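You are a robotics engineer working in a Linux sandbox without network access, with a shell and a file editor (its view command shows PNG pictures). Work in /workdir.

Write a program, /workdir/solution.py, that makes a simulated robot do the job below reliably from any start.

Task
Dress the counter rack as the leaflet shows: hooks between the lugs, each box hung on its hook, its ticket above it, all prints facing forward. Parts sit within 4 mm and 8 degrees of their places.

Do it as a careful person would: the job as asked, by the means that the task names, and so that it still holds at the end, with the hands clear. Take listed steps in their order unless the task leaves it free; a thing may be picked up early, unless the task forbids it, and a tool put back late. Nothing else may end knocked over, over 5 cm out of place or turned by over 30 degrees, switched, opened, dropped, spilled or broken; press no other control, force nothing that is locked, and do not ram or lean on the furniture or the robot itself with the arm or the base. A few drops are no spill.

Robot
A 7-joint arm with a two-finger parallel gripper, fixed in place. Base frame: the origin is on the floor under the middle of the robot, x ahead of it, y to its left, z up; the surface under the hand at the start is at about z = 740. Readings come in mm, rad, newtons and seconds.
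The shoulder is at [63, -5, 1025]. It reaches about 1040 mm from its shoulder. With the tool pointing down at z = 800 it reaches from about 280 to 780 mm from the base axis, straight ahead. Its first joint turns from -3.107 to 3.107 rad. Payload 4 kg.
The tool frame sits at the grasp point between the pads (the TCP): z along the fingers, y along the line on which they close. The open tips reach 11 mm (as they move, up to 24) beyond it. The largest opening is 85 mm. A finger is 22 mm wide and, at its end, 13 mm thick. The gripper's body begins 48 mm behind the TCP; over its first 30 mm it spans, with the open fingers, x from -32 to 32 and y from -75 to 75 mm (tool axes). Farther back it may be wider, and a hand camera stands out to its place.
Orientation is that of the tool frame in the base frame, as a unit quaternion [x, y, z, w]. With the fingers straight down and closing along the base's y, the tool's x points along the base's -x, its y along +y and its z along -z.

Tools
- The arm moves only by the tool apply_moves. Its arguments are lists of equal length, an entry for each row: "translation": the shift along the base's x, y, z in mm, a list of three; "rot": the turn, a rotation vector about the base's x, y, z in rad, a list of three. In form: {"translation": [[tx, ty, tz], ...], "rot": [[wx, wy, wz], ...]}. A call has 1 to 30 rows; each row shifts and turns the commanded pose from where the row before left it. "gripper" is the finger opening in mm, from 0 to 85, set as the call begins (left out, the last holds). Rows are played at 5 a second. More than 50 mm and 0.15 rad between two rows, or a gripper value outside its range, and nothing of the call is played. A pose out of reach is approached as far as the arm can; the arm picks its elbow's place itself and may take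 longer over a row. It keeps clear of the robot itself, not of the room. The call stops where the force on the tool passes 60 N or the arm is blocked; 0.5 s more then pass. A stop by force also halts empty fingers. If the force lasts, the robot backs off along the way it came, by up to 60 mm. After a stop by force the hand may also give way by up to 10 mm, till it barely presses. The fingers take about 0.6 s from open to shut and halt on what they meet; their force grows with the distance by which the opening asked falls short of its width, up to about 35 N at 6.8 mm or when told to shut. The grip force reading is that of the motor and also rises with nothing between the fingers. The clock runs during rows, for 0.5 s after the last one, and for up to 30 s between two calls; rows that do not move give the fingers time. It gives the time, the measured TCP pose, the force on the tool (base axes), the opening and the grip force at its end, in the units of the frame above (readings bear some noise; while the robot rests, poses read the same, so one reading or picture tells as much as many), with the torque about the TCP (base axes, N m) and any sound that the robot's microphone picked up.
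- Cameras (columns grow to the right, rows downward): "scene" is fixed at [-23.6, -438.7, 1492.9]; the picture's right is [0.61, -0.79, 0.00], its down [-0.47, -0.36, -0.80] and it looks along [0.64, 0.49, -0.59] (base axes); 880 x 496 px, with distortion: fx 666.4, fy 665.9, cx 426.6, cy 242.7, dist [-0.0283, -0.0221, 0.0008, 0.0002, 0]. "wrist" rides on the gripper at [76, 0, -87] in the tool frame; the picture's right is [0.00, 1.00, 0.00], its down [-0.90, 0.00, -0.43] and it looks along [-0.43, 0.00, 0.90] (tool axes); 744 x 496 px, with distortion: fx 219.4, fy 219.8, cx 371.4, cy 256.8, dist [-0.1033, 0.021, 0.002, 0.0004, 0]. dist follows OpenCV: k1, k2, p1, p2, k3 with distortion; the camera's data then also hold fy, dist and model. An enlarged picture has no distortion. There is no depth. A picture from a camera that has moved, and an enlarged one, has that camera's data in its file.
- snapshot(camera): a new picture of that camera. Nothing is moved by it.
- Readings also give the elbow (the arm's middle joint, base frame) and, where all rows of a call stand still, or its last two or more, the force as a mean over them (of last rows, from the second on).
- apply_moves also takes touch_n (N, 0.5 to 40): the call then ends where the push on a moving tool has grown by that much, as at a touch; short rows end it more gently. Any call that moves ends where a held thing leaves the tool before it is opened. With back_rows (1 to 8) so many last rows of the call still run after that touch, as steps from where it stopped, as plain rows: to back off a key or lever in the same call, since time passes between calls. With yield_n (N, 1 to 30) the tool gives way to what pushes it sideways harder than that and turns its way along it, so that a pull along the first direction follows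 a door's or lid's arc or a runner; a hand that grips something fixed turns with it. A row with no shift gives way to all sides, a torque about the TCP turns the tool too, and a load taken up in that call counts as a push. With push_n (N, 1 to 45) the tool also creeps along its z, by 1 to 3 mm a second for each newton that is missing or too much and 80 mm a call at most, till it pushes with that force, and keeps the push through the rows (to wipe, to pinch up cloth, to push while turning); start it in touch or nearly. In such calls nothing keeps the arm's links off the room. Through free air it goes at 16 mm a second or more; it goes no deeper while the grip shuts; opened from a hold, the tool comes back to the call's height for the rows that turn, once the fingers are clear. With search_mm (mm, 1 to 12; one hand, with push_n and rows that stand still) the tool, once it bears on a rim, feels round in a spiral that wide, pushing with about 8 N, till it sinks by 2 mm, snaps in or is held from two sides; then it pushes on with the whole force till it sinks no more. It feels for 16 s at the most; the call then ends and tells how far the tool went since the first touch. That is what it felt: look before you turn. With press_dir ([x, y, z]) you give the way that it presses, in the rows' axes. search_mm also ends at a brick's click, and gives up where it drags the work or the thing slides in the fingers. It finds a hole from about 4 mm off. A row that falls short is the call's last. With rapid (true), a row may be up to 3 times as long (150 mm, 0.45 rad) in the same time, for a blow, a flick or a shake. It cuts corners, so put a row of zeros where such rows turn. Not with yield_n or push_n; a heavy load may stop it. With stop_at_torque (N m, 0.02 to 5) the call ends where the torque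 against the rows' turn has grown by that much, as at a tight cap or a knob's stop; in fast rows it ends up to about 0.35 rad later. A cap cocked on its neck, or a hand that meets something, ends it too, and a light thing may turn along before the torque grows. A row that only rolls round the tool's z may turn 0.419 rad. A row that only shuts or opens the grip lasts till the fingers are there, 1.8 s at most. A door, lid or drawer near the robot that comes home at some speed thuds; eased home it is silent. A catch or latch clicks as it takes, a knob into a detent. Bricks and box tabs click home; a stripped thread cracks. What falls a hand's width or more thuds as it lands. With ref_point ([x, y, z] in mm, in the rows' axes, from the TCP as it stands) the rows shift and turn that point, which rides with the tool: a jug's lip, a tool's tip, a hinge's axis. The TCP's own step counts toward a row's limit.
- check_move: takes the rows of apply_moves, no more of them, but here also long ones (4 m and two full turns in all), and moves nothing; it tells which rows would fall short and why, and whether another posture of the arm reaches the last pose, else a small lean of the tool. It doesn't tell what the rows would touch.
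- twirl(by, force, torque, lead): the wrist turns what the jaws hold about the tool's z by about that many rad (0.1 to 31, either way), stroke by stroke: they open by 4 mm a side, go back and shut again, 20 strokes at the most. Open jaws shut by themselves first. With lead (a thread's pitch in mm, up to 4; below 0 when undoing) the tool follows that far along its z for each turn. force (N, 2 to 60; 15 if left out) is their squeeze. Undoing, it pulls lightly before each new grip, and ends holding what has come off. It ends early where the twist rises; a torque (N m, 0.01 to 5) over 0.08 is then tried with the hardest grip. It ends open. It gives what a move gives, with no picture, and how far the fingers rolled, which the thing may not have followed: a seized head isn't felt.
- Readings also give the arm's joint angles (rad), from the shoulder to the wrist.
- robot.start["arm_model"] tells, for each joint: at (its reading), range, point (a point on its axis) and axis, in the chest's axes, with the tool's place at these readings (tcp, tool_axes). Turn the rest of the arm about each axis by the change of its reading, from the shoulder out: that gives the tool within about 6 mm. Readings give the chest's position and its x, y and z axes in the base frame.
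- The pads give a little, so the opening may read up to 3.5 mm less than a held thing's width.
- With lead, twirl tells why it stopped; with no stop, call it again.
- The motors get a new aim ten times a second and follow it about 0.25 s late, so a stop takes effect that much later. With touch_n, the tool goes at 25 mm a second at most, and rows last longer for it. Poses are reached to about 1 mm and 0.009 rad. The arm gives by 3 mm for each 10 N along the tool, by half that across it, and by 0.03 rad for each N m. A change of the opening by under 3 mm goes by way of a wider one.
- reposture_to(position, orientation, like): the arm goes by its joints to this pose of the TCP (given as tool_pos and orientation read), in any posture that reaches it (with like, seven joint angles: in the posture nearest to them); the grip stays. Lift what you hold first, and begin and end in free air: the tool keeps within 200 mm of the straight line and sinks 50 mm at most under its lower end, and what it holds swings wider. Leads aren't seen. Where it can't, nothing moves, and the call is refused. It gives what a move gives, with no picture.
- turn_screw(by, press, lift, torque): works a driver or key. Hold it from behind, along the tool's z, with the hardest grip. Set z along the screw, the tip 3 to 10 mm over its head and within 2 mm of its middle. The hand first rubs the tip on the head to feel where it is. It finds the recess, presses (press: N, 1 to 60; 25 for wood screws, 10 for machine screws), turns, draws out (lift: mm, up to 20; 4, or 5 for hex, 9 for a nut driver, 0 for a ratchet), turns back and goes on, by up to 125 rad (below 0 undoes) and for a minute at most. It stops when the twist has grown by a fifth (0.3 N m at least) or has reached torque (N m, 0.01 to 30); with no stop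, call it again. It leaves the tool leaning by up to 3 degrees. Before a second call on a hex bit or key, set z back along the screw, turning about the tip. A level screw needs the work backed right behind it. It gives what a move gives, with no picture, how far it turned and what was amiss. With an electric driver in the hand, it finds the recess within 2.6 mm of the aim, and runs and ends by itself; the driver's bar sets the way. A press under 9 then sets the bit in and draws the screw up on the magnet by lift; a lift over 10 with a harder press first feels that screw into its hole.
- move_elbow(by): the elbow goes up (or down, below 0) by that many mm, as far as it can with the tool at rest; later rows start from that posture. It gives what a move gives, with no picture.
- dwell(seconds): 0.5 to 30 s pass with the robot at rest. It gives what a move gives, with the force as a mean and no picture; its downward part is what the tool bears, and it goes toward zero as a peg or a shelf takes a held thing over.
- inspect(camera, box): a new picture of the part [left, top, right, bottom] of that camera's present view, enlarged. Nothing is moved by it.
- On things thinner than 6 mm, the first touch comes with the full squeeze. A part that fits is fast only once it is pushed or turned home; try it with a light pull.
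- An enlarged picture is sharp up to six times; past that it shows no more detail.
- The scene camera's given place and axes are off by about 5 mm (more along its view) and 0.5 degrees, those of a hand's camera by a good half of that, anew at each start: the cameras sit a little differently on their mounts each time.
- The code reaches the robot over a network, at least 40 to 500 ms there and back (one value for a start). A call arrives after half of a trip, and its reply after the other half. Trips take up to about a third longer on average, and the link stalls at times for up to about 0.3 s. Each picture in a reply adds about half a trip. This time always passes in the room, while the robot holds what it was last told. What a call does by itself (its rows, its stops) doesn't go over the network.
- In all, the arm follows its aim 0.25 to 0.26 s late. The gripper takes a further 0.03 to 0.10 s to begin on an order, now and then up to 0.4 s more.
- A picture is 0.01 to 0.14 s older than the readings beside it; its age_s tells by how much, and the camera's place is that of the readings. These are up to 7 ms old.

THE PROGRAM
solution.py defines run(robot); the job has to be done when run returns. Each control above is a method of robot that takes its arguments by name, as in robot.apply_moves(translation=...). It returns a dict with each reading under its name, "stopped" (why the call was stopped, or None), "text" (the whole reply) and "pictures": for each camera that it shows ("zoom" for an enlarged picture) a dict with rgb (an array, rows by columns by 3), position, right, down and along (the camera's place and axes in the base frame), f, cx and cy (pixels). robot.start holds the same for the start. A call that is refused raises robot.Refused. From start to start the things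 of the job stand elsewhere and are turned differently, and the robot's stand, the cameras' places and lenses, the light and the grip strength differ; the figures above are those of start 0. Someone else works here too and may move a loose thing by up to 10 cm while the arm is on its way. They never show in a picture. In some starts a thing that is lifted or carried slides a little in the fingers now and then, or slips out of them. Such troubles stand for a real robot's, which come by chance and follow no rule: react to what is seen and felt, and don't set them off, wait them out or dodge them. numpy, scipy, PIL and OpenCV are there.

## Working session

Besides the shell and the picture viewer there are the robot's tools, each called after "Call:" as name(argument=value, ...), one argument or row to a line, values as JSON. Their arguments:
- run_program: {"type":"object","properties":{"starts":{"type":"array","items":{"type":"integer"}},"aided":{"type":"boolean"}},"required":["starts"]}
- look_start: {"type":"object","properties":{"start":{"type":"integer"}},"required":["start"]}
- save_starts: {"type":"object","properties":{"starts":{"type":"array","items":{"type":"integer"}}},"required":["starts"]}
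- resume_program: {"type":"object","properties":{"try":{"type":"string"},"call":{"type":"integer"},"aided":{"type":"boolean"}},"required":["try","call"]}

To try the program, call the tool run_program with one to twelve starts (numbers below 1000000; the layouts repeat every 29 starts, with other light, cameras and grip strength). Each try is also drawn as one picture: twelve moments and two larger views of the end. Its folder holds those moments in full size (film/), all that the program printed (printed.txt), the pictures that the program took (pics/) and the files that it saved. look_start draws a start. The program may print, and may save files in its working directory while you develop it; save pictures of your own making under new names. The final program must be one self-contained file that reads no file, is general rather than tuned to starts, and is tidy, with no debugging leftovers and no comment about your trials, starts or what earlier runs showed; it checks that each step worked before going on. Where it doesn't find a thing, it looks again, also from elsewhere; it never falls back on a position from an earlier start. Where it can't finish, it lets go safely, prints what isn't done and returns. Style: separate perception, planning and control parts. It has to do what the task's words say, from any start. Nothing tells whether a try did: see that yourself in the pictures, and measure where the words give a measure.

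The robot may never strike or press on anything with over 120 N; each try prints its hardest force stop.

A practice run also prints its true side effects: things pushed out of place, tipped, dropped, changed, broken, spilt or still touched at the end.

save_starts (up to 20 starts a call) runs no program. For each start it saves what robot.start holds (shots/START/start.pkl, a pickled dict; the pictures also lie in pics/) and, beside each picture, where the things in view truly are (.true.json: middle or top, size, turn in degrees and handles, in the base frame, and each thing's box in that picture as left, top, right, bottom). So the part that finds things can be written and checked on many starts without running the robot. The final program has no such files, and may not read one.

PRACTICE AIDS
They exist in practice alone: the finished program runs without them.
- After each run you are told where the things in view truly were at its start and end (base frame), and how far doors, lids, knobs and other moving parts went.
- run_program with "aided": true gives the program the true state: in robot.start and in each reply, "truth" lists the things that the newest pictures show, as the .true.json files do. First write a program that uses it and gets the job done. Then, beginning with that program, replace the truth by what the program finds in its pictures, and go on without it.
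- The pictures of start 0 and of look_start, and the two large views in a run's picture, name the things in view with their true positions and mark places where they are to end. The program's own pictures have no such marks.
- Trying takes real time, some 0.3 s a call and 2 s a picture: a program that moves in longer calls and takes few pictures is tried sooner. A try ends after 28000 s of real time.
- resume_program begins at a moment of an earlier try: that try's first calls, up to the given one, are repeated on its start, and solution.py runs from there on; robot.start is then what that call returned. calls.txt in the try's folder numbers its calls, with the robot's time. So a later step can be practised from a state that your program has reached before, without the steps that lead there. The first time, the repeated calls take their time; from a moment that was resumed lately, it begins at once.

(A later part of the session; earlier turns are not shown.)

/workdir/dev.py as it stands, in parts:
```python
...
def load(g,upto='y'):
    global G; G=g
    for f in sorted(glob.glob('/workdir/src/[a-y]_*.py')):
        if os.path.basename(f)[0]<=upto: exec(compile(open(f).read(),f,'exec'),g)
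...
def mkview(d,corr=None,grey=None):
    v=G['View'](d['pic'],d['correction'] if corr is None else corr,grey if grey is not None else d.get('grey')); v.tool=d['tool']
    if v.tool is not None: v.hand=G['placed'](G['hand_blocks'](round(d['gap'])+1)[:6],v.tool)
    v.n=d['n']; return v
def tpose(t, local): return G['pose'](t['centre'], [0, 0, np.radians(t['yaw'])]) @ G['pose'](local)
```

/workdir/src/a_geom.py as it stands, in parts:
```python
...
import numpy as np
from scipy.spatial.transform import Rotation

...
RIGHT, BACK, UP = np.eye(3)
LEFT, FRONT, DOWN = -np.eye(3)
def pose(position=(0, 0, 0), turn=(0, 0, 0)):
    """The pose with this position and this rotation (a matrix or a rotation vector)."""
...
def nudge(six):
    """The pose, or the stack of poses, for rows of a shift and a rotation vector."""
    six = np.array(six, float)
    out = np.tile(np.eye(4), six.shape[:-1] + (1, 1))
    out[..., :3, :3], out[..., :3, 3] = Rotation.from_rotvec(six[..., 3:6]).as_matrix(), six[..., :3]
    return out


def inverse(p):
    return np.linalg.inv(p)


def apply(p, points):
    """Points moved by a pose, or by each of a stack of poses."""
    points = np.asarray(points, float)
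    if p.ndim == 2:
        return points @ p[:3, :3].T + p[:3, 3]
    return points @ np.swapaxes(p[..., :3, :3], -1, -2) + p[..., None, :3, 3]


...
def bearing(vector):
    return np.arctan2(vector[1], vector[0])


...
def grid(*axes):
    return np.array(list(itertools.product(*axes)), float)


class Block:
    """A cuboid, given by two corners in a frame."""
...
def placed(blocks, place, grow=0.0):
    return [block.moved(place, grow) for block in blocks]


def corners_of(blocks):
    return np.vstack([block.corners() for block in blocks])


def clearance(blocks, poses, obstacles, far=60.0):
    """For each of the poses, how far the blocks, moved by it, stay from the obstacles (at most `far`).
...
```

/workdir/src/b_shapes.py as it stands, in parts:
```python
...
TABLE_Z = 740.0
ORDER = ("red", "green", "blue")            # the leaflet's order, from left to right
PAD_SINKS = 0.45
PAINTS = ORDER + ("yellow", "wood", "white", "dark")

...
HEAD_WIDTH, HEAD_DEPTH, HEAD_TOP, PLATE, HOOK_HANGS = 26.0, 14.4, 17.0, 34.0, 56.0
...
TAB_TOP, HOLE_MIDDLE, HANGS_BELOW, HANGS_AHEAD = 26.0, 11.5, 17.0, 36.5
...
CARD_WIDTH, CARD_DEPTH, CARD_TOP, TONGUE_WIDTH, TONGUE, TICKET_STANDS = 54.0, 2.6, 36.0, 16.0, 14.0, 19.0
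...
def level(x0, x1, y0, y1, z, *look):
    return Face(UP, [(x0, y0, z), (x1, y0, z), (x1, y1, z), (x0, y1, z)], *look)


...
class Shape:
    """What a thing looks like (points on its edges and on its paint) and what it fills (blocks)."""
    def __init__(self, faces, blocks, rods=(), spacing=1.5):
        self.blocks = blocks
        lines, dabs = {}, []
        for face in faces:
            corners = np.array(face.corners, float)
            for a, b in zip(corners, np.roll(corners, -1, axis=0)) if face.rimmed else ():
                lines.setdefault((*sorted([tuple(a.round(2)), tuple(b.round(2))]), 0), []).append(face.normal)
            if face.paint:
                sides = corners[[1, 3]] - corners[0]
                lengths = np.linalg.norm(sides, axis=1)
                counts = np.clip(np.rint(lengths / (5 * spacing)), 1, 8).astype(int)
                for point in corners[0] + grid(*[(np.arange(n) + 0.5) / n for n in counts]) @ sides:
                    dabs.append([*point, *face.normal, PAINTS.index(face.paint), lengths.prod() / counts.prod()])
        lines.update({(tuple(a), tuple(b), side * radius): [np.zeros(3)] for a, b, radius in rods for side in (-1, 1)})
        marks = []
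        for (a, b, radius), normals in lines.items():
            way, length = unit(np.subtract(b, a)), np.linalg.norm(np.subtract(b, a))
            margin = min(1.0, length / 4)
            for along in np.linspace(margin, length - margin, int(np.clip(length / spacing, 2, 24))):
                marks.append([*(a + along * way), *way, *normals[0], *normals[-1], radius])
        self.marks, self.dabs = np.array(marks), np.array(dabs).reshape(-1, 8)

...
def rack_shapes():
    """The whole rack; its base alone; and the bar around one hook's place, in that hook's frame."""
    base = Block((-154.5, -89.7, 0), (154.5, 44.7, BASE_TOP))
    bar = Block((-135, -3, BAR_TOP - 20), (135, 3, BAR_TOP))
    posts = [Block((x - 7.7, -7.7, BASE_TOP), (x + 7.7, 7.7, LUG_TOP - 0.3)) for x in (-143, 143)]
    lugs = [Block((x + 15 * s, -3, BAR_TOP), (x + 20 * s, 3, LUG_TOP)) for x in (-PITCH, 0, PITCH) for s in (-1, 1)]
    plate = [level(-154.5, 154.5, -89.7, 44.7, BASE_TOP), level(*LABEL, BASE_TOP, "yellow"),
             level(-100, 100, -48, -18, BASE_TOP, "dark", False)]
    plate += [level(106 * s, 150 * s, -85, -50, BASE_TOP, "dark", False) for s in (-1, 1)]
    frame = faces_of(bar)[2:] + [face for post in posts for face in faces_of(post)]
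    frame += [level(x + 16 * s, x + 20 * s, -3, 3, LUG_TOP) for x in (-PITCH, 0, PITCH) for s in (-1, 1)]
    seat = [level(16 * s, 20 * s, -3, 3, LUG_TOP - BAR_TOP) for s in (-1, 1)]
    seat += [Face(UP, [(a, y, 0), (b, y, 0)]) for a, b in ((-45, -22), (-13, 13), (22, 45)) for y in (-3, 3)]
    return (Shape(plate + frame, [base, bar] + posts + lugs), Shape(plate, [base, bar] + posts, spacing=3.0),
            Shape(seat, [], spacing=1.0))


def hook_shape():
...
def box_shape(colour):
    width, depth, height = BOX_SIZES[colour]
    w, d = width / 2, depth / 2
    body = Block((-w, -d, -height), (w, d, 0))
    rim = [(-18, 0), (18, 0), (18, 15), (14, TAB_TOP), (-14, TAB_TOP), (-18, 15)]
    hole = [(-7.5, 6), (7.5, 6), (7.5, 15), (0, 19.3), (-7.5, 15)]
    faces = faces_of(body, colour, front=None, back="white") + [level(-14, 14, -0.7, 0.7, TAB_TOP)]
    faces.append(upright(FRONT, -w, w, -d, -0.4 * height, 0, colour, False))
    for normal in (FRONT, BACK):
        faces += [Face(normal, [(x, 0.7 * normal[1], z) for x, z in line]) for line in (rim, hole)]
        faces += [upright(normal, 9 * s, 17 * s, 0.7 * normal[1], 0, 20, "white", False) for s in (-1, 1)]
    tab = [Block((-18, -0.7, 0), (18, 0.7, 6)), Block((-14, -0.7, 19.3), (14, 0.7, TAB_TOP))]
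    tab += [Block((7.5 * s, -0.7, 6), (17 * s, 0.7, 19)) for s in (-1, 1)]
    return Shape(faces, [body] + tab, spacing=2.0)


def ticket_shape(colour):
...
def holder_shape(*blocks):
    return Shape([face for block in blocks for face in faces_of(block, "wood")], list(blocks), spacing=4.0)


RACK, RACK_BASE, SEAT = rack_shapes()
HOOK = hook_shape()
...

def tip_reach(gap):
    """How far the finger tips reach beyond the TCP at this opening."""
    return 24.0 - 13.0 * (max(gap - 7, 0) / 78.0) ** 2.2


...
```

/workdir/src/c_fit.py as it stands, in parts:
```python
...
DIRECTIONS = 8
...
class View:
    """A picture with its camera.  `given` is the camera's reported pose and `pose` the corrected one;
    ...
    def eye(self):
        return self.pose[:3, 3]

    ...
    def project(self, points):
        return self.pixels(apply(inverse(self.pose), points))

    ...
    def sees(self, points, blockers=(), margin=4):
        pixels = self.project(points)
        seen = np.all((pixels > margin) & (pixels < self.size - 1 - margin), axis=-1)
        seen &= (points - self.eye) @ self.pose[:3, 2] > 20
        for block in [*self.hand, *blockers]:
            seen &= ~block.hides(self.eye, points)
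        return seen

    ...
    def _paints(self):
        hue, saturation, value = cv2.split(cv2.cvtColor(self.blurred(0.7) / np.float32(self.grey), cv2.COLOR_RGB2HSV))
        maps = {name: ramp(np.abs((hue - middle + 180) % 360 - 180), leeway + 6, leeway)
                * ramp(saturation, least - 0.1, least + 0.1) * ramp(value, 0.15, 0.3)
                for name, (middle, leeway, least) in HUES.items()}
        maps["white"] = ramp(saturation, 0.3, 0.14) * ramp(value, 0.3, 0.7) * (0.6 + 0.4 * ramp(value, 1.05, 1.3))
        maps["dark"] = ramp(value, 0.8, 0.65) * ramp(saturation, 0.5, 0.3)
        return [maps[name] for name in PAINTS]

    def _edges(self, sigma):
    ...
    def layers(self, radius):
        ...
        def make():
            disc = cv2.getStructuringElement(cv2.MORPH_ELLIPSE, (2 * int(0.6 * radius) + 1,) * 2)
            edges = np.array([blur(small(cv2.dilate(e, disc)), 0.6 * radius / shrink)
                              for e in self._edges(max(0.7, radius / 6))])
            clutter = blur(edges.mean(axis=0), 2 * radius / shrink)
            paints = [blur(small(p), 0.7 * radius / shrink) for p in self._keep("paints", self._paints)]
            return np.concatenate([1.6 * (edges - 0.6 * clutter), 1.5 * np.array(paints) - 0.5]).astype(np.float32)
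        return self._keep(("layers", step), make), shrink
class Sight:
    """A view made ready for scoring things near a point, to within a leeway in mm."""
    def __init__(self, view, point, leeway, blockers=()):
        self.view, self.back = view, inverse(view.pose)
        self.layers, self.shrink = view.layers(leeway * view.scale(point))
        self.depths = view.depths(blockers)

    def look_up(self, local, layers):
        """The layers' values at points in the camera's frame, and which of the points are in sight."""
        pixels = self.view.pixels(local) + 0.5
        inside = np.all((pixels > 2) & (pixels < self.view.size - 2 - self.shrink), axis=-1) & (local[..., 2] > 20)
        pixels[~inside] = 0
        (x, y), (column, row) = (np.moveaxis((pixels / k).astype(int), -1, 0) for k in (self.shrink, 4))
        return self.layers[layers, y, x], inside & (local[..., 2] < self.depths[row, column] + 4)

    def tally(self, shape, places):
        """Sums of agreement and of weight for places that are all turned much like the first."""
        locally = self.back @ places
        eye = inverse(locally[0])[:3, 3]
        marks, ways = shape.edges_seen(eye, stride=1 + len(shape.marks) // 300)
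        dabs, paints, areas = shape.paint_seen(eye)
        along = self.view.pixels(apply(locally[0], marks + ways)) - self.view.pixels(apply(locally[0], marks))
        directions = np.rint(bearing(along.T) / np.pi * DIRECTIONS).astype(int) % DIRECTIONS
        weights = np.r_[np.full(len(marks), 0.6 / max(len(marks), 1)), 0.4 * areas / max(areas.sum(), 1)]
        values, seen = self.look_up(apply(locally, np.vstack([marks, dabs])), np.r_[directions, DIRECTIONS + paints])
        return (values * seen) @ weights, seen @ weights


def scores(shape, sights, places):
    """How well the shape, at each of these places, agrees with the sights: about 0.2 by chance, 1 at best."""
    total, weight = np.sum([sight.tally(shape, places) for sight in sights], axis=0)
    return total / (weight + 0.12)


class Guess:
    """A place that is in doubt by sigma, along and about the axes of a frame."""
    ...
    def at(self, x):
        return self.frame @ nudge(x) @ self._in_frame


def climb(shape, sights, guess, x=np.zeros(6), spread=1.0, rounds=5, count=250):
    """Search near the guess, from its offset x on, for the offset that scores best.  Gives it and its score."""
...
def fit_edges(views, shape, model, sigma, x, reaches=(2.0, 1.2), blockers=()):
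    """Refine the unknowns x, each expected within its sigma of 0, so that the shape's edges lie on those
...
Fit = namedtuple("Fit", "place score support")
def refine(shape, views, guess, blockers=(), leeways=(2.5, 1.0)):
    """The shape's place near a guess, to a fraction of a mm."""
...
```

```bash
cd /workdir && cat exp1.py && cat tmp/t1.py tmp/sheet.py mont.py; ls runs/013_start9; python3 -c "
import pickle
d=pickle.load(open('shots/0/start.pkl','rb'))
print(d.keys()); print(d['arm_model']); print(d['text'][:1500])
"
```

```text
def truth(arm, name):
    return [t for t in TRUTH if t['name'] == name]
def tpose(t, local):
    return pose(t['centre'], [0, 0, np.radians(t['yaw'])]) @ pose(local)
SAFE = 1040
def travel(arm, goals, safe=SAFE):
    g = goals[0]; up = g.copy(); up[2, 3] = max(g[2, 3], safe)
    strain, joints = arm.kinematics.posture([up] + list(goals))
    if joints is None: raise Trouble('no posture')
    if arm.tool[2, 3] < safe - 5:
        a = arm.tool.copy(); a[2, 3] = safe; arm.move(a)
    arm.swing(up, joints)
    if up[2, 3] > g[2, 3]: arm.move(g)
def pts(shape, place): return apply(place, np.vstack([b.corners() for b in shape.blocks]))
def look_from(arm, point, heading, tilt, distance, aside=0.0):
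    R = tool_turn(heading, tilt); eye = np.array(point) + distance * UP + aside * np.array([np.cos(heading), np.sin(heading), 0])
    return pose(eye - R @ arm.camera[:3, 3], R)
def calibrate(arm, rack):
    views = []; h = yaw_of(rack) + np.pi / 2
    for turn, y in ((-1.4, -90), (1.4, -90), (0, -10)):
        for back in (0, 40, 80, 120):
            g = look_from(arm, apply(rack, (0, y - back, BAR_TOP)), h + turn, 0.35, 190)
            if arm.kinematics.posture([g])[1] is not None: break
        travel(arm, [g], 1000); arm.rest()
        views.append(arm.picture(apply(rack, [(x, yy, z) for x in (-115, 115) for yy, z in ((-90, 0), (0, 190))]), 10))
    base = [v.focal.copy() for v in views]
    for shape, reaches in ((LABEL_ONLY, (12, 6, 3)), (RACK, (2.5, 1.5, 1.2))):
        c0, r0 = arm.correction, rack
        def model(x, view):
            return r0 @ nudge([x[6], x[7], x[8], 0, 0, x[9]]), view.given @ c0 @ nudge(x)
        f = fit_edges(views, shape, model, [3, 3, 3, .005, .005, .005, 3, 3, .3, .02], reaches, search=False)
        rack = model(f.x, views[0])[0]; arm.correction = c0 @ nudge(f.x)
        for v in views: v.pose = v.given @ arm.correction
        log('calib', arm.correction[:3, 3], turn_between(np.eye(4), arm.correction) * 1000, f.support, rack[:3, 3], np.degrees(yaw_of(rack)))
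    for v in views: show('rack', v, RACK, rack)
    return rack
def held(arm, shape, hand, tag, pivot, extra=None, margin=10):
    arm.rest()
    P = pts(shape, arm.tool @ hand)
    v = arm.picture(P if extra is None else np.vstack([P, extra]), margin)
    f = fit_place([v], shape, v.tool @ hand, [.5, 2, 2, .05, .02, .02], (5, 2.5, 1.2, 1), pivot); show(tag, v, shape, f)
    T = [t for t in arm.seen if t['name'] == NAMES[id(shape)]]
    if T:
        t = min(T, key=lambda t: np.linalg.norm(t['centre'] - v.tool[:3, 3]))
        log('  TRUE in hand', apply(inverse(v.tool), t['centre']), 'at', t['centre'], t['yaw'], t['tilt'], 'gap', arm.gap, 't', arm.reply['t'])
    else: log('  TRUE not seen; gap', arm.gap)
    return inverse(v.tool) @ f.place, v
NAMES = {id(HOOK): 'display hook', id(TICKET): 'hook ticket', id(BOXES['red']): 'crayon box', id(BOXES['green']): 'chalk box', id(BOXES['blue']): 'paper clip box'}
def grasp_pose(tilt, point):
    return pose(point, tool_turn(np.pi / 2, tilt))
def pick(arm, shape, place, grasp, width, tag, sigma, pivot):
    g = place @ grasp
    above = shifted(g, 60 * UP)
    travel(arm, [above, g]); arm.grip(min(85, width + 18)); arm.rest()
    v = arm.picture(pts(shape, place), 12)
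    f = fit_place([v], shape, place, sigma, (5, 2.5, 1.2, 1), pivot); show(tag + ' before', v, shape, f)
    log('  TRUE before', [(t['centre'], t['yaw']) for t in arm.seen if t['name'] == NAMES[id(shape)]])
    place = f.place; flat = pose(place[:3, 3], [0, 0, yaw_of(place)]); g = flat @ grasp
    arm.move(shifted(g, 30 * UP)); arm.move(g, speed=50); arm.settle(g, .6)
    hand = inverse(arm.tool) @ place
    arm.grip(0); arm.grip(0); held(arm, shape, hand, tag + ' shut', pivot)
    arm.move(shifted(arm.tool, 50 * UP), speed=50)
    return held(arm, shape, hand, tag + ' lifted', pivot)[0]
def run(robot):
    try: run2(robot)
    except Trouble as e: log('TROUBLE', e)
def run2(robot):
    global TRUTH
    arm = Arm(robot); TRUTH = list(robot.start['truth'])
    hooks = sorted(truth(arm, 'display hook'), key=lambda t: t['centre'][1])
    c = np.mean([t['centre'] for t in TRUTH if 'box' in t['name']], 0)
    if not truth(arm, 'counter rack'):
        travel(arm, [pose([*(c[:2] * 1.0), 1100], tool_turn(np.arctan2(c[1], c[0]), .4))]); TRUTH += [t for t in robot.snapshot(camera='wrist')['truth'] if t['name'] == 'counter rack']
    rack = calibrate(arm, tpose(truth(arm, 'counter rack')[0], (0, 22.5, -95)))
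    tilt = np.radians(22)
    for x, y in ((-300, -130), (0, -170), (280, -90)):
        g = look_from(arm, apply(rack, (x, y, 0)), yaw_of(rack) + np.pi / 2, .4, 420)
        travel(arm, [g]); arm.rest(); arm.picture()
        for t in arm.seen:
            old = [o for o in TRUTH if o['name'] == t['name']]
            if len(old) < (3 if t['name'] in ('display hook', 'hook ticket') else 1) and all(o['centre'] != t['centre'] for o in old): TRUTH.append(t)
    hooks = sorted(truth(arm, 'display hook'), key=lambda t: -apply(inverse(rack), t['centre'])[0])
    seats = [rack @ pose((x, 0, BAR_TOP)) for x in (-PITCH, 0, PITCH)]
    for i, seat in enumerate(seats):
        R = tool_turn(np.pi / 2, tilt); grasp = pose(np.array([0, 0, 8.5]) - R[:, 2] * tip_reach(26) - R[:, 0] * 1, R)
        hand = pick(arm, HOOK, tpose(hooks[i], (0, 31.8, 9)), grasp, 26, f'hook{i}', [2, 2, .3, .01, .005, .02], (0, 0, 17))
        at = lambda *d: seat @ pose(d) @ inverse(hand)
        travel(arm, [at(0, -2, 45), at(0, 0, 0)])
        hand, v = held(arm, HOOK, hand, f'hook{i} over', (0, 0, 17), apply(seat, [(-25, 0, 0), (25, 0, 0)]), 4)
        v.blockers += [b.moved(v.tool @ hand) for b in HOOK.blocks]
        f = fit_place([v], SEAT, seat, [.7, .7, .1, .001, .001, .002], (2, 1.2, 1)); show('seat', v, SEAT, f)
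        arm.move(at(0, -2, 24), speed=40, touch_n=4); arm.settle(at(0, 0, 23))
        arm.move(at(0, 0, -1.5), speed=10, touch_n=4); log('  hook at', (inverse(seat) @ arm.tool @ hand)[:3, 3])
        arm.grip(45); arm.move(shifted(arm.tool, 45 * UP), speed=80); arm.rest()
        v = arm.picture(pts(HOOK, seat), 8); f = fit_place([v], HOOK, seat, [1, 1, .3, .03, .01, .02], (3, 1.5, 1), (0, 0, 0)); show(f'hook{i} done', v, HOOK, f)
        seats[i] = f.place
    for seat, colour, name in zip(seats, ORDER, ('crayon box', 'chalk box', 'paper clip box')):
        t = truth(arm, name)[0]; w, d, h = BOX_SIZES[colour]; shape = BOXES[colour]
        try:
            hand = pick(arm, shape, tpose(t, (0, 0, (h + 26) / 2 - 26)), grasp_pose(tilt, (0, -2, -9)), w + 4, colour, [2, 2, .3, .003, .003, .03], (0, 0, 0))
        except Trouble as e:
            log(e); continue
        at = lambda y, z: pose(apply(seat, (0, y, z)), rack[:3, :3]) @ inverse(hand)
        travel(arm, [at(-82, PRONG_TIP[2] - HOLE_MIDDLE), at(-36, -40)], 1060)
        hand, v = held(arm, shape, hand, f'{colour} ahead', (0, 0, 0), margin=10)
        arm.settle(at(-78, PRONG_TIP[2] - HOLE_MIDDLE), .8)
        arm.move(at(-67, PRONG_TIP[2] - HOLE_MIDDLE), at(-57, PRONG_Z - HOLE_MIDDLE), at(-HANGS_AHEAD, PRONG_Z - HOLE_MIDDLE), speed=20, touch_n=4)
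        arm.move(at(-HANGS_AHEAD, PRONG_Z - HANGS_BELOW + .7), speed=20)
        
        arm.grip(w + 16); arm.move(arm.tool @ pose((0, 0, -70)), speed=80); arm.rest(1)
        g = pose(apply(seat, (0, -HANGS_AHEAD, PRONG_Z - HANGS_BELOW)), rack[:3, :3])
        v = arm.picture(pts(shape, g), 8); show(f'{colour} done', v, shape, fit_place([v], shape, g, [1, 2, .5, .03, .03, .05], (4, 2, 1), (0, 0, 17)))
    tickets = sorted(truth(arm, 'hook ticket'), key=lambda t: np.hypot(*t['centre'][:2]))
    for seat, t in zip(seats, (tickets[1], tickets[2], tickets[0])):
        tilt = np.radians(25)
        hand = pick(arm, TICKET, tpose(t, (0, 0, -11)), grasp_pose(tilt, (0, -3, 28)), 54, 'ticket', [2, 2, .3, .05, .005, .02], (0, 0, 0))
        at = lambda *d: seat @ pose(d) @ inverse(hand)
        travel(arm, [at(0, 0, HEAD_TOP + TONGUE + 8), at(0, 0, 17)], 1060)
        hand, v = held(arm, TICKET, hand, 'ticket over', (0, 0, 28), pts(HOOK, seat)[:8], 4)
        v.blockers += [b.moved(v.tool @ hand) for b in TICKET.blocks]
        f = fit_place([v], HOOK, seat, [1, 1, .1, .02, .005, .01], (2, 1.2, 1)); show('slot', v, HOOK, f); seat = f.place
        arm.settle(at(0, 0, HEAD_TOP + TONGUE + 2))
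        held(arm, TICKET, hand, 'ticket near', (0, 0, 28), pts(HOOK, seat)[:8], 4)
        arm.move(at(0, 0, HEAD_TOP - 1), speed=8, touch_n=4); log('  ticket at', (inverse(seat) @ arm.tool @ hand)[:3, 3])
        arm.grip(72); arm.move(shifted(arm.tool, 50 * UP), speed=80); arm.rest()
        g = seat @ pose((0, 0, HEAD_TOP))
        v = arm.picture(pts(TICKET, g), 8); show('ticket done', v, TICKET, fit_place([v], TICKET, g, [1, 1, 1, .05, .02, .03], (4, 2, 1)))
    for h, t in ((0, .9),):
        R = tool_turn(yaw_of(rack) + np.pi / 2 + h, t); g = pose(apply(rack, (0, -30, 170)) - R @ (40, 0, 170), R)
        travel(arm, [g], 1060); arm.rest(); show('end', arm.picture(pts(RACK, rack), 10), LABEL_ONLY, rack)
# in-hand hook fits vs truth
import sys; sys.path.insert(0,'/workdir')
from dev import *; load(globals(),'c')
ims=[]
for run in ['009_start0']+[f'010_start{i}' for i in (1,2,3,4,5,7,8)]:
    V=views_of(run); grey=plain_grey(V[5]['pic']['rgb'])
    for f in sorted(glob.glob(f'runs/{run}/o*hook?_over.jpg')):
        n=int(os.path.basename(f)[1:4]); d=V[n]
        if d['gap']<10: continue
        v=mkview(d,grey=grey); T=[t for t in d['truth'] if t['name']=='display hook']; t=min(T,key=lambda t:np.linalg.norm(t['centre']-v.tool[:3,3]))
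        tilt=np.radians(22); R=np.array([[0,-1,0],[np.cos(tilt),0,np.sin(tilt)],[np.sin(tilt),0,-np.cos(tilt)]])*[1,-1,1]
        grasp=pose(np.array([0,0,8.5])-R[:,2]*tip_reach(26)-R[:,0],R); p=v.tool@inverse(grasp)
        t0=time.time()
        g=Guess(p@pose((0,0,-2)),p@pose((0,0,9)),[.6,1.5,3.5,.04,.015,.015]); fit=refine(HOOK.pinched(grasp,26),[v],g)
        e=inverse(p)[:3,:3]@(apply(fit.place,(0,-31.8,-8.5))-t['centre'])
        print(run[-1],n,'err',e,'rel',(inverse(p)@fit.place)[:3,3],np.degrees(turn_between(np.eye(4),inverse(p)@fit.place)),t['tilt'],f'{fit.score:.2f} {fit.support:.2f} {time.time()-t0:.1f}s')
        ims.append(draw(v,HOOK,fit.place,text=f'{run[-1]} {n}')[:,170:570])
mont(ims[8:14],6,'tmp/m.jpg',320)
import sys; sys.path.insert(0,'/workdir')
from dev import *
V=views_of(sys.argv[1]); cols,w=int(sys.argv[2]),int(sys.argv[3]); ims=[]
for n in eval(sys.argv[4]):
    if n in V:
        i=V[n]['pic']['rgb'][:,:,::-1].copy(); cv2.putText(i,str(n),(5,30),0,1,(0,255,255),2); ims.append(i)
mont(ims,cols,'/workdir/tmp/m.jpg',w); print(len(V),'ok')
import sys,cv2,numpy as np
def mont(ims,cols,out,w=None):
    ims=[cv2.imread(i) if isinstance(i,str) else i for i in ims]
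    if w: ims=[cv2.resize(i,(w,int(i.shape[0]*w/i.shape[1])),interpolation=cv2.INTER_AREA if w<i.shape[1] else cv2.INTER_CUBIC) for i in ims]
    H=max(i.shape[0] for i in ims);W=max(i.shape[1] for i in ims)
    R=(len(ims)+cols-1)//cols
    o=np.zeros((R*H,cols*W,3),np.uint8)
    for k,i in enumerate(ims):
        o[k//cols*H:k//cols*H+i.shape[0],k%cols*W:k%cols*W+i.shape[1]]=i
    cv2.imwrite(out,o)
if __name__=='__main__':
    mont(sys.argv[4:],int(sys.argv[2]),sys.argv[1],int(sys.argv[3]) or None)
calls.txt
film
film.png
log.txt
o001_rack.jpg
o002_rack.jpg
o003_rack.jpg
pics
printed.txt
solution.py
views.pkl
dict_keys(['stopped', 'text', 't', 'tool_pos', 'orientation', 'contact_force', 'wrist_torque', 'finger_gap', 'grasp_force', 'joint angles', 'elbow', 'chest position', 'chest axes', 'pictures', 'arm_model'])
{'at': [0.57439, 0.51993, -0.15464, 1.26117, 0.07837, 1.36572, 2.41676], 'range': [[-3.05433, 3.05433], [-2.19911, 2.19911], [-3.05433, 3.05433], [0.03491, 2.53073], [-3.05433, 3.05433], [-2.04204, 2.04204], [-3.05433, 3.05433]], 'point': [[60.0, 0.0, -128.4], [62.9, -4.5, 0.0], [154.1, 46.9, 182.6], [237.8, 108.5, 365.6], [386.4, 248.7, 323.8], [463.9, 317.6, 302.2], [463.9, 317.7, 134.8]], 'axis': [[0.0, 0.0, 1.0], [-0.5433, 0.8396, 0.0], [-0.4171, -0.2699, -0.8678], [-0.649, 0.7569, 0.0766], [-0.733, -0.6491, 0.2032], [-0.663, 0.7486, 0.0], [-0.0004, -0.0003, 1.0]], 'slides': [False, False, False, False, False, False, False], 'tcp': [463.9, 317.8, -7.3], 'tool_axes': [[-1.0, 0.0, -0.0004], [0.0, 1.0, 0.0003], [0.0004, 0.0003, -1.0]]}
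t: 0.0
tool_pos: [463.9, 317.9, 1017.5]
orientation: [0.0, 1.0, 0.0, 0.0]
contact_force: [0.5, -1.1, -0.6]
wrist_torque: [0.01, 0.01, 0.03]
finger_gap: 85.1
grasp_force: 0.0
joint angles: [0.574, 0.52, -0.155, 1.262, 0.079, 1.365, 2.417]
elbow: [236.9, 109.1, 1391.2]
chest position: [0.1, 0.1, 1024.7]
chest axes: [[1.0, 0.0, 0.0], [0.0, 1.0, 0.0], [0.0, 0.0, 1.0]]
```

View /workdir/start0/pics/000_scene.png

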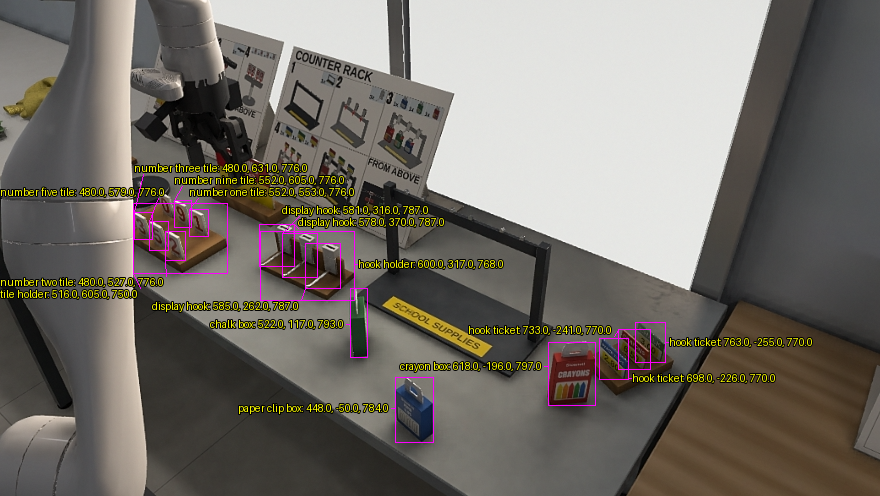

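```bash
cd /workdir && python3 tmp/sheet.py 013_start9 3 520 "[4,5,6,7,8,13,14,15,16]" && grep -h DROPPED runs/012_start0/log.txt runs/013_*/log.txt | cut -c9-120
```

```text
32 ok
display hook [-133.27  -54.37   40.98] -83.0 20 [26.0, 78.0, 51.0]
crayon box [  -7.6  -222.62    8.98] -96.0 90 [54.0, 18.0, 114.0]
hook ticket [ 152.36 -238.94    0.98] -53.0 90 [54.0, 3.0, 50.0]
display hook [-250.09   40.86   38.98] -90.0 90 [26.0, 78.0, 51.0]
chalk box [ -4.32 -78.63  33.98] -1.0 73 [50.0, 22.0, 106.0]
hook ticket [  85.6  -117.81    4.98] -122.0 83 [54.0, 3.0, 50.0]
display hook [-57.29 -61.52  11.98] -90.0 154 [26.0, 78.0, 51.0]
paper clip box [ -65.46 -150.51   10.98] -90.0 90 [52.0, 22.0, 88.0]
hook ticket [242.68 -81.12   0.98] -106.0 90 [54.0, 3.0, 50.0]
display hook [-120.92  -41.39   47.02] -49.0 90 [26.0, 78.0, 51.0]
crayon box [-154.09 -131.22    9.02] 51.0 90 [54.0, 18.0, 114.0]
hook ticket [235.42   4.12   1.02] 108.0 90 [54.0, 3.0, 50.0]
display hook [-183.87  -25.17   39.02] -49.0 90 [26.0, 78.0, 51.0]
chalk box [ 64.35 -53.98  19.02] -45.0 90 [50.0, 22.0, 106.0]
hook ticket [  83.52 -170.64    4.02] -91.0 90 [54.0, 3.0, 50.0]
display hook [  -7.7  -164.35   13.02] 45.0 90 [26.0, 78.0, 51.0]
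paper clip box [ -18.95 -244.96   14.02] 13.0 101 [52.0, 22.0, 88.0]
hook ticket [  80.68 -145.19    1.02] -68.0 90 [54.0, 3.0, 50.0]
display hook [-135.66  -36.3    47.07] -75.0 90 [26.0, 78.0, 51.0]
crayon box [ -2.66 -59.3   17.07] -113.0 90 [54.0, 18.0, 114.0]
hook ticket [ 224.34 -172.29    1.07] -133.0 90 [54.0, 3.0, 50.0]
display hook [-294.67  -27.31   13.07] 53.0 90 [26.0, 78.0, 51.0]
chalk box [  1.34 -80.3   41.07] -14.0 95 [50.0, 22.0, 106.0]
hook ticket [  55.34 -116.29   28.07] -68.0 76 [54.0, 3.0, 50.0]
display hook [ 69.34 -61.29  21.07] 96.0 90 [26.0, 78.0, 51.0]
paper clip box [ -61.66 -135.3    20.07] -92.0 78 [52.0, 22.0, 88.0]
hook ticket [217.34 -61.29  19.07] -93.0 90 [54.0, 3.0, 50.0]
display hook [-128.96  -32.91   47.03] -46.0 90 [26.0, 78.0, 51.0]
crayon box [ 11.74 -47.94  17.03] -60.0 90 [54.0, 18.0, 114.0]
hook ticket [228.92  30.25  19.03] 75.0 90 [54.0, 3.0, 50.0]
display hook [-179.09   23.02   13.03] -124.0 90 [26.0, 78.0, 51.0]
chalk box [ 45.62 -87.59  31.03] -3.0 72 [50.0, 22.0, 106.0]
hook ticket [235.11 -99.16   1.03] 60.0 90 [54.0, 3.0, 50.0]
display hook [ -47.13 -178.68   39.03] 46.0 90 [26.0, 78.0, 51.0]
paper clip box [ -76.12 -175.11   59.03] -29.0 5 [52.0, 22.0, 88.0]
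hook ticket [ 217.33 -179.04    1.03] -12.0 90 [54.0, 3.0, 50.0]
```

View /workdir/tmp/m.jpg

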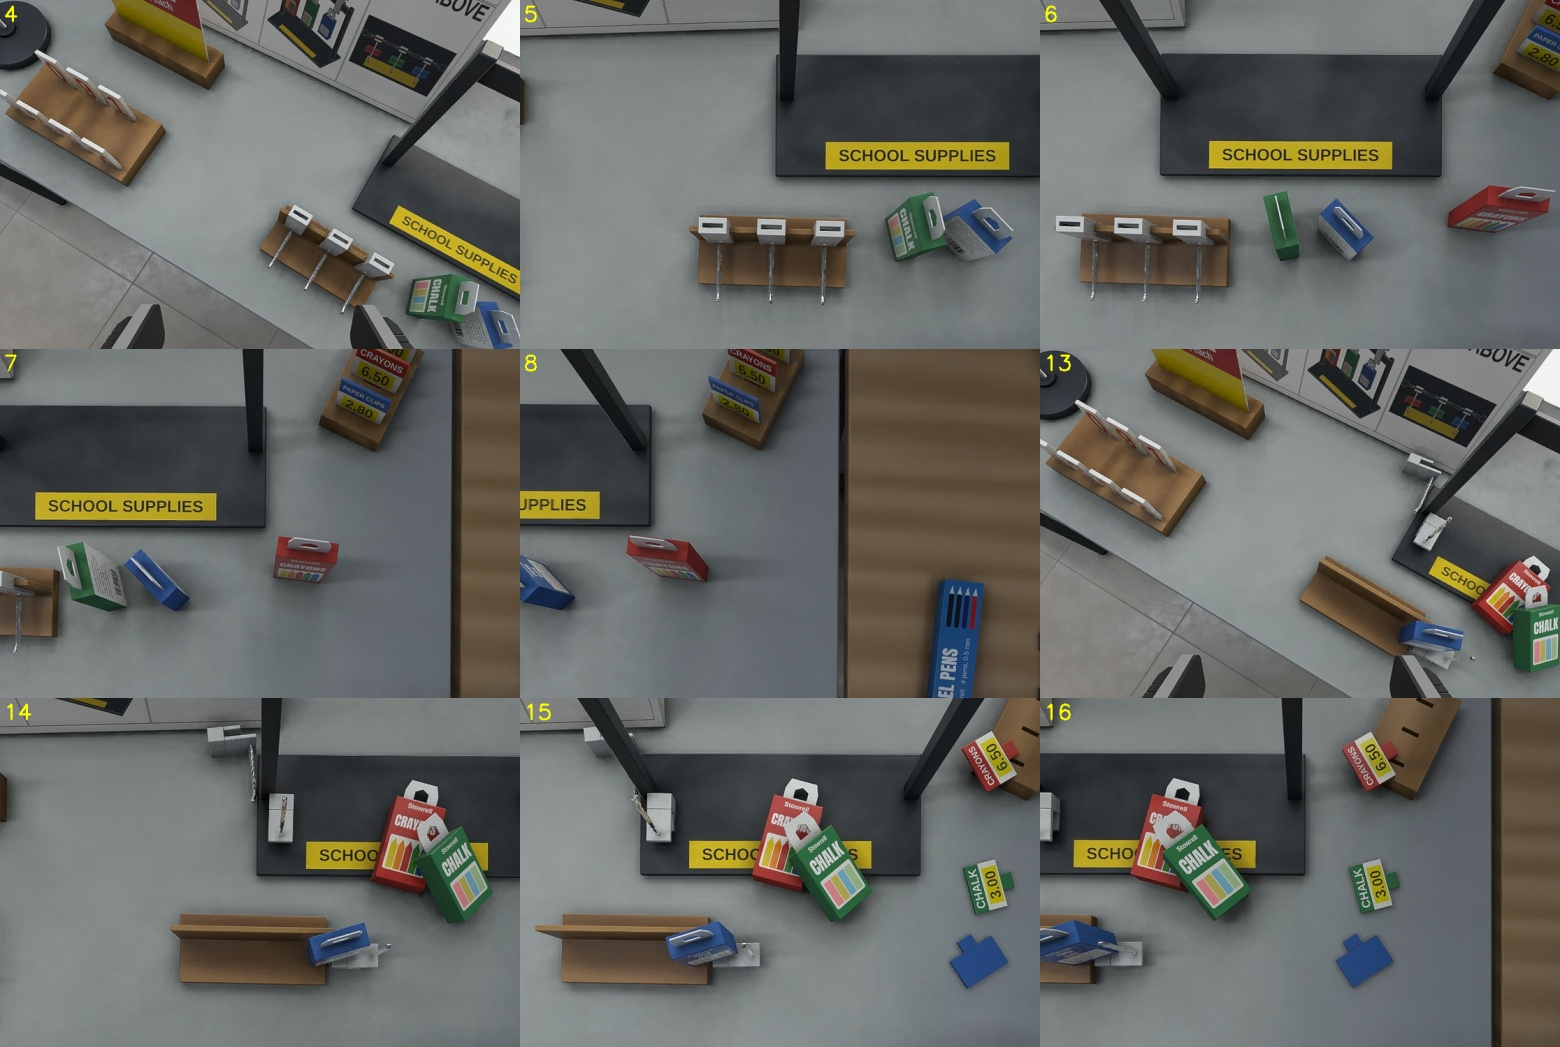

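```bash
cd /workdir && python3 - <<'E'
import re
s=open('src/b_shapes.py').read()
s=s.replace('''PAINTS = ORDER + ("yellow", "wood", "white", "dark")''','''PAINTS = ORDER + ("yellow", "wood", "white", "dark", "corner")''')
s=s.replace('''        self.blocks = blocks
        lines, dabs = {}, []''','''        self.blocks, self.middle = blocks, blocks[0].frame[:3, 3] if blocks else np.zeros(3)
        lines, dabs = {}, []''')
# thicker tab
s=s.replace("[level(-14, 14, -0.7, 0.7, TAB_TOP)]","[level(-14, 14, -t, t, TAB_TOP)]").replace("0.7 * normal[1]","t * normal[1]")
s=s.replace("    w, d = width / 2, depth / 2\n    body","    w, d, t = width / 2, depth / 2, 1.2\n    body")
s=s.replace("tab = [Block((-18, -0.7, 0), (18, 0.7, 6)), Block((-14, -0.7, 19.3), (14, 0.7, TAB_TOP))]","tab = [Block((-18, -t, 0), (18, t, 6)), Block((-14, -t, 19.3), (14, t, TAB_TOP))]")
s=s.replace("Block((7.5 * s, -0.7, 6), (17 * s, 0.7, 19))","Block((7.5 * s, -t, 6), (17 * s, t, 19))")
old=s[s.index("RACK, RACK_BASE, SEAT = rack_shapes()"):s.index("def tip_reach")]
new='''def resting(shape, down=DOWN, lift=0.0):
    """The shape's pose with this direction of it pointing down and its middle over the origin."""
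    turn = Rotation.align_vectors([DOWN], [down])[0].as_matrix()
    middle = turn @ shape.middle
    return pose((-middle[0], -middle[1], lift - (corners_of(shape.blocks) @ turn[2]).min()), turn)


class Thing:
    """Something on the table: its shape, the paint that gives it away, the rest in which it is laid out,
    the rests in which it may lie after a fall, and its place as far as that is known."""

    def __init__(self, kind, shape, paint, lift=0.0, downs=(), name=None):
        self.kind, self.shape, self.paint, self.name = kind, shape, paint, name or kind
        self.laid_out, self.fallen = resting(shape, lift=lift), [resting(shape, down) for down in downs]
        self.place = None

    def blocks(self, grow=0.0):
        return [] if self.place is None else placed(self.shape.blocks, self.place, grow)


def a_hook():
    downs = (BACK, (1, -0.1, 0), (-1, -0.1, 0), UP, (0, 0.82, -0.57), (0, -0.52, 0.85), (0, -0.1, -1))
    return Thing("hook", HOOK, "corner", HOOK_HANGS - PLATE, downs)


def a_box(colour):
    return Thing("box", box_shape(colour), colour, 0.0, (BACK, FRONT, LEFT, RIGHT, DOWN), f"{colour} box")


def a_ticket(colour):
    return Thing("ticket", ticket_shape(colour), colour, TICKET_STANDS - TONGUE, (BACK, FRONT), f"{colour} ticket")


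def holders():
    rail = holder_shape(Block((-80, -50.3, 0), (80, 24.7, 10)), Block((-80, -3, 10), (80, 3, HOOK_HANGS)))
    return [Thing("holder", shape, "wood") for shape in (rail, holder_shape(Block((-35, -55, 0), (35, 55, 18))))]


RACK, SEAT = rack_shapes()
HOOK = hook_shape()


'''
s=s.replace(old,new)
s=s.replace('''    """The whole rack; its base alone; and the bar around one hook's place, in that hook's frame."""''','''    """The whole rack, and the bar around one hook's place in that hook's frame."""''')
s=s.replace('''    return (Shape(plate + frame, [base, bar] + posts + lugs), Shape(plate, [base, bar] + posts, spacing=3.0),
            Shape(seat, [], spacing=1.0))''','''    return Shape(plate + frame, [base, bar] + posts + lugs), Shape(seat, [], spacing=1.0)''')
open('src/b_shapes.py','w').write(s)

s=open('src/c_fit.py').read()
s=s.replace("        return [maps[name] for name in PAINTS]\n","        return [maps[name] for name in PAINTS[:-1]]\n")
s=s.replace('''            return np.concatenate([1.6 * (edges - 0.6 * clutter), 1.5 * np.array(paints) - 0.5]).astype(np.float32)''',
'''            corners = np.minimum(edges, np.roll(edges, DIRECTIONS // 2, axis=0)).max(axis=0)
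            paints.append(2.5 * corners * paints[PAINTS.index("white")])
            return np.concatenate([1.6 * (edges - 0.6 * clutter), 1.5 * np.array(paints) - 0.5]).astype(np.float16)''')
s=s.replace("        self.view, self.back = view, inverse(view.pose)\n","        self.view, self.back, self.stride = view, inverse(view.pose), int(1 + leeway)\n")
s=s.replace("stride=1 + len(shape.marks) // 300","self.stride")
s=s.replace("return (values * seen) @ weights, seen @ weights","return (values.astype(np.float32) * seen) @ weights, seen @ weights")
open('src/c_fit.py','w').write(s)
s=open('dev.py').read()
s=s.replace("[:6],v.tool","[:7],v.tool")
open('dev.py','w').write(s)
E
cat > src/d_find.py <<'E'


# ======================================================================================
# Perception: finding things on the table, and the hand camera's true place
# ======================================================================================

def about(place, shape, slide, sink, lean, turn):
    """A guess that may be off sideways, in height, in lean and about the vertical."""
    return Guess(place, pose(apply(place, shape.middle)), (slide, slide, sink, lean, lean, turn))


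def showing(views, point, margin=10):
    return [view for view in views if view.sees(np.array([point]), margin=margin)[0]]


def hinted_patches(sights, paint, table, area, height, step):
    """Patches of points on the table near which, at this height, some sight shows the paint."""
    xs, ys = np.arange(*area[:2], step), np.arange(*area[2:], step)
    points = grid(xs, ys, [0])
    hinted = np.zeros(len(points), bool)
    for sight in sights:
        local = apply(sight.back @ table, points + height * UP)
        values, seen = sight.look_up(local, DIRECTIONS + PAINTS.index(paint))
        hinted |= seen & (values > 0.0)
    disc = cv2.getStructuringElement(cv2.MORPH_ELLIPSE, (3 if paint == "corner" else 11,) * 2)
    points = points[cv2.dilate(hinted.reshape(len(xs), -1).astype(np.uint8), disc).ravel() > 0]
    cells = (points[:, :2] // (20 * step)) @ (1000, 1)
    return [points[cells == cell] for cell in np.unique(cells)]


def distinct(fits, shape, count):
    """The best few of these fits, without those that are much like a better one."""
    kept, corners = [], corners_of(shape.blocks)
    for fit in sorted(fits, key=lambda fit: -fit.score):
        if all(np.abs(apply(fit.place, corners) - apply(other.place, corners)).max() > 12 for other in kept):
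            kept.append(fit)
        if len(kept) == count:
            break
    return kept


def search(thing, rests, views, table, area, others=(), step=5.0):
    """The likeliest places of a thing that lies in one of these rests in an area (x from, to, y from, to)
    of the table, best first.  `others` are the blocks of the things whose places are known."""
    shape, fits = thing.shape, []
    centres = [view.eye + view.pose[:3, 2] * (view.eye[2] - table[2, 3]) / max(-view.pose[2, 2], 0.5) for view in views]
    sights = [Sight(view, centre, step, others) for view, centre in zip(views, centres)]
    turns = np.linspace(0, 2 * np.pi, 24 if np.ptp(corners_of(shape.blocks)) < 150 else 48, endpoint=False)
    for rest in rests:
        height = apply(rest, shape.middle)[2]
        for patch in hinted_patches(sights, thing.paint, table, area, height, step):
            points = apply(table, patch + height * UP)
            near = [sight for sight in sights if sight.view.sees(points[::7]).any()]
            places = table @ nudge(np.hstack([patch, 0 * patch]))
            for turn in turns if near else ():
                turned = places @ pose(turn=turn * UP) @ rest
                score = scores(shape, near, turned)
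                fits += [Fit(turned[i], score[i], 0) for i in np.argsort(-score)[:3]]
    loose = len(rests) > 1
    for count, leeway in ((40 if loose else 16, 0.6 * step), (8 if loose else 5, 0.3 * step)):
        sights, rough, fits = [Sight(v, c, leeway, others) for v, c in zip(views, centres)], fits, []
        for fit in distinct(rough, shape, count):
            guess = about(fit.place, shape, leeway, 2 * leeway if loose else 0.3, 0.06 * leeway if loose else 0.02,
                          0.04 * leeway)
            near = [sight for sight in sights if showing([sight.view], guess.frame[:3, 3], -30)]
            if near:
                x, score = climb(shape, near, guess, count=150)
                if clearance(shape.blocks, guess.at(x)[None], others)[0] > -5:
                    fits.append(Fit(guess.at(x), score, 0))
    return distinct(fits, shape, 4)


def calibrate(views, rack):
    """The rack's place and the correction to the hand camera's pose that agree with views of the rack
    from several sides, and the share of the rack's edges that is then found."""
    def model(x, view):
        return inverse(view.given @ nudge(x)) @ rack @ nudge([*x[6:9], 0, 0, x[9]])

    sigma = np.array([3, 3, 3, 0.006, 0.006, 0.006, 20, 20, 0.3, 0.06])
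    corners, seen = corners_of(RACK.blocks), []
    for view in views:
        fit = refine(RACK, [view], about(rack, RACK, 12, 3, 0.006, 0.03), leeways=(10, 4, 1.5))
        seen.append(view.project(apply(fit.place, corners)))

    def misses(x):
        pixels = [view.pixels(apply(model(x, view), corners)) for view in views]
        return np.r_[0.3 * np.subtract(pixels, seen).ravel(), x / sigma]

    x = least_squares(misses, np.zeros(10), x_scale=sigma, loss="soft_l1").x
    x, support = fit_edges(views, RACK, model, sigma, x, reaches=(2.0, 1.5, 1.2))
    return rack @ nudge([*x[6:9], 0, 0, x[9]]), nudge(x), support
E
sed -i 's/^from scipy.spatial.transform import Rotation/from scipy.optimize import least_squares\nfrom scipy.spatial.transform import Rotation/' src/a_geom.py
cat > tmp/f1.py <<'E'
# rack in scene pictures
import sys; sys.path.insert(0,'/workdir')
from dev import *; load(globals(),'d')
for s in range(32):
    d=pickle.load(open(f'shots/{s}/start.pkl','rb')); T=json.load(open(glob.glob(f'shots/{s}/pics/*scene*.true.json')[0]))
    T=T if isinstance(T,list) else T.get('things',T)
    v=View(d['pictures']['scene']); t0=time.time()
    th=Thing('rack',RACK,'yellow'); th.laid_out=pose((0,68,0))
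    f=search(th,[th.laid_out],[v],pose((0,0,TABLE_Z)),(-1000,1000,-1000,1000),step=10.)
    t=[t for t in T if t['name']=='counter rack']
    e=inverse(tpose(t[0],(0,22.5,-95)))@f[0].place if t else np.eye(4)
    print(s,t[0]['centre'][2] if t else None,e[:3,3],f'{np.degrees(bearing(e[:3,0])):.1f}',[round(x.score,2) for x in f],f'{time.time()-t0:.1f}s',v.grey)
E
python3 tmp/f1.py
```

```text
0 None [0. 0. 0.] 0.0 [np.float64(0.78), np.float64(0.48), np.float64(0.24), np.float64(0.24)] 5.4s [105. 101.  97.]
1 None [0. 0. 0.] 0.0 [np.float64(0.77), np.float64(0.41), np.float64(0.38), np.float64(0.38)] 3.6s [108. 105. 103.]
2 835.0 [ -7.05 -16.5    0.36] 0.0 [np.float64(0.73), np.float64(0.51), np.float64(0.43)] 5.0s [101. 103. 104.]
3 835.0 [ 9.8  -4.55  0.47] -0.5 [np.float64(0.75), np.float64(0.46), np.float64(0.44), np.float64(0.44)] 4.9s [114. 109. 100.]
4 835.0 [-14.26 -13.58  -0.13] 0.3 [np.float64(0.74), np.float64(0.67), np.float64(0.46), np.float64(0.34)] 4.8s [ 98. 110. 118.]
5 835.0 [-13.88 -18.64  -0.34] 0.4 [np.float64(0.76), np.float64(0.64)] 4.9s [115. 112. 110.]
6 835.0 [-9.17  4.99 -0.21] 1.1 [np.float64(0.77), np.float64(0.43), np.float64(0.42), np.float64(0.4)] 4.2s [106. 109. 108.]
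7 None [0. 0. 0.] 0.0 [np.float64(0.76), np.float64(0.3), np.float64(0.29)] 4.4s [113. 113. 113.]
8 None [0. 0. 0.] 0.0 [np.float64(0.83), np.float64(0.45), np.float64(0.4), np.float64(0.39)] 4.6s [120. 121. 117.]
9 None [0. 0. 0.] 0.0 [np.float64(0.76), np.float64(0.65), np.float64(0.54)] 4.8s [ 99. 100. 104.]
10 None [0. 0. 0.] 0.0 [np.float64(0.69), np.float64(0.62), np.float64(0.57), np.float64(0.45)] 5.9s [114. 113. 103.]
11 None [0. 0. 0.] 0.0 [np.float64(0.78), np.float64(0.61), np.float64(0.35), np.float64(0.25)] 4.0s [103. 108. 109.]
12 835.0 [-0.5  -2.57 -0.31] 0.6 [np.float64(0.75), np.float64(0.51), np.float64(0.44), np.float64(0.44)] 3.6s [94. 88. 81.]
13 835.0 [ -3.09 -10.65   0.09] -0.0 [np.float64(0.69), np.float64(0.46), np.float64(0.43), np.float64(0.39)] 4.6s [89. 93. 94.]
14 None [0. 0. 0.] 0.0 [np.float64(0.75), np.float64(0.53), np.float64(0.39), np.float64(0.36)] 4.2s [110. 110. 106.]
15 835.0 [-9.35 -7.21 -0.46] 0.7 [np.float64(0.78), np.float64(0.5), np.float64(0.36), np.float64(0.36)] 4.3s [110. 110. 106.]
16 None [0. 0. 0.] 0.0 [np.float64(0.77), np.float64(0.48), np.float64(0.37), np.float64(0.29)] 3.9s [100. 109. 111.]
17 None [0. 0. 0.] 0.0 [np.float64(0.74), np.float64(0.51), np.float64(0.47), np.float64(0.36)] 4.4s [95. 97. 94.]
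18 835.0 [2.81 9.11 0.05] 0.0 [np.float64(0.77), np.float64(0.6), np.float64(0.53), np.float64(0.44)] 5.1s [ 99. 100.  92.]
19 835.0 [-17.19  -6.58  -0.01] 0.6 [np.float64(0.68), np.float64(0.47), np.float64(0.37)] 5.9s [106. 102.  93.]
20 None [0. 0. 0.] 0.0 [np.float64(0.79), np.float64(0.49), np.float64(0.39), np.float64(0.38)] 4.9s [ 88.  94. 101.]
21 None [0. 0. 0.] 0.0 [np.float64(0.76), np.float64(0.68), np.float64(0.42), np.float64(0.42)] 5.3s [82. 86. 83.]
22 835.0 [-5.61  2.24  0.13] -0.3 [np.float64(0.78), np.float64(0.66), np.float64(0.48), np.float64(0.45)] 6.4s [105. 104.  99.]
23 835.0 [20.18  5.06  0.43] -0.3 [np.float64(0.78), np.float64(0.44), np.float64(0.39), np.float64(0.37)] 5.5s [ 99. 102.  99.]
24 None [0. 0. 0.] 0.0 [np.float64(0.78), np.float64(0.52), np.float64(0.39)] 4.9s [96. 96. 93.]
25 None [0. 0. 0.] 0.0 [np.float64(0.77), np.float64(0.48), np.float64(0.46), np.float64(0.38)] 4.6s [79. 81. 79.]
26 835.0 [-6.86  0.52 -0.3 ] 0.9 [np.float64(0.76), np.float64(0.38), np.float64(0.24), np.float64(0.22)] 5.6s [101. 103. 106.]
27 None [0. 0. 0.] 0.0 [np.float64(0.78), np.float64(0.55), np.float64(0.46), np.float64(0.36)] 4.3s [117. 109. 103.]
28 None [0. 0. 0.] 0.0 [np.float64(0.76), np.float64(0.48), np.float64(0.41), np.float64(0.4)] 5.0s [101.  95.  89.]
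29 835.0 [ 6.08 12.69 -0.05] 0.0 [np.float64(0.74), np.float64(0.58), np.float64(0.49), np.float64(0.48)] 5.1s [104. 105. 104.]
30 835.0 [ 0.66 -1.46 -0.1 ] -0.3 [np.float64(0.76), np.float64(0.52), np.float64(0.45), np.float64(0.35)] 4.7s [112. 110. 111.]
31 835.0 [-0.75  3.16 -0.27] 0.4 [np.float64(0.78), np.float64(0.39), np.float64(0.3)] 5.5s [96. 99. 98.]
```

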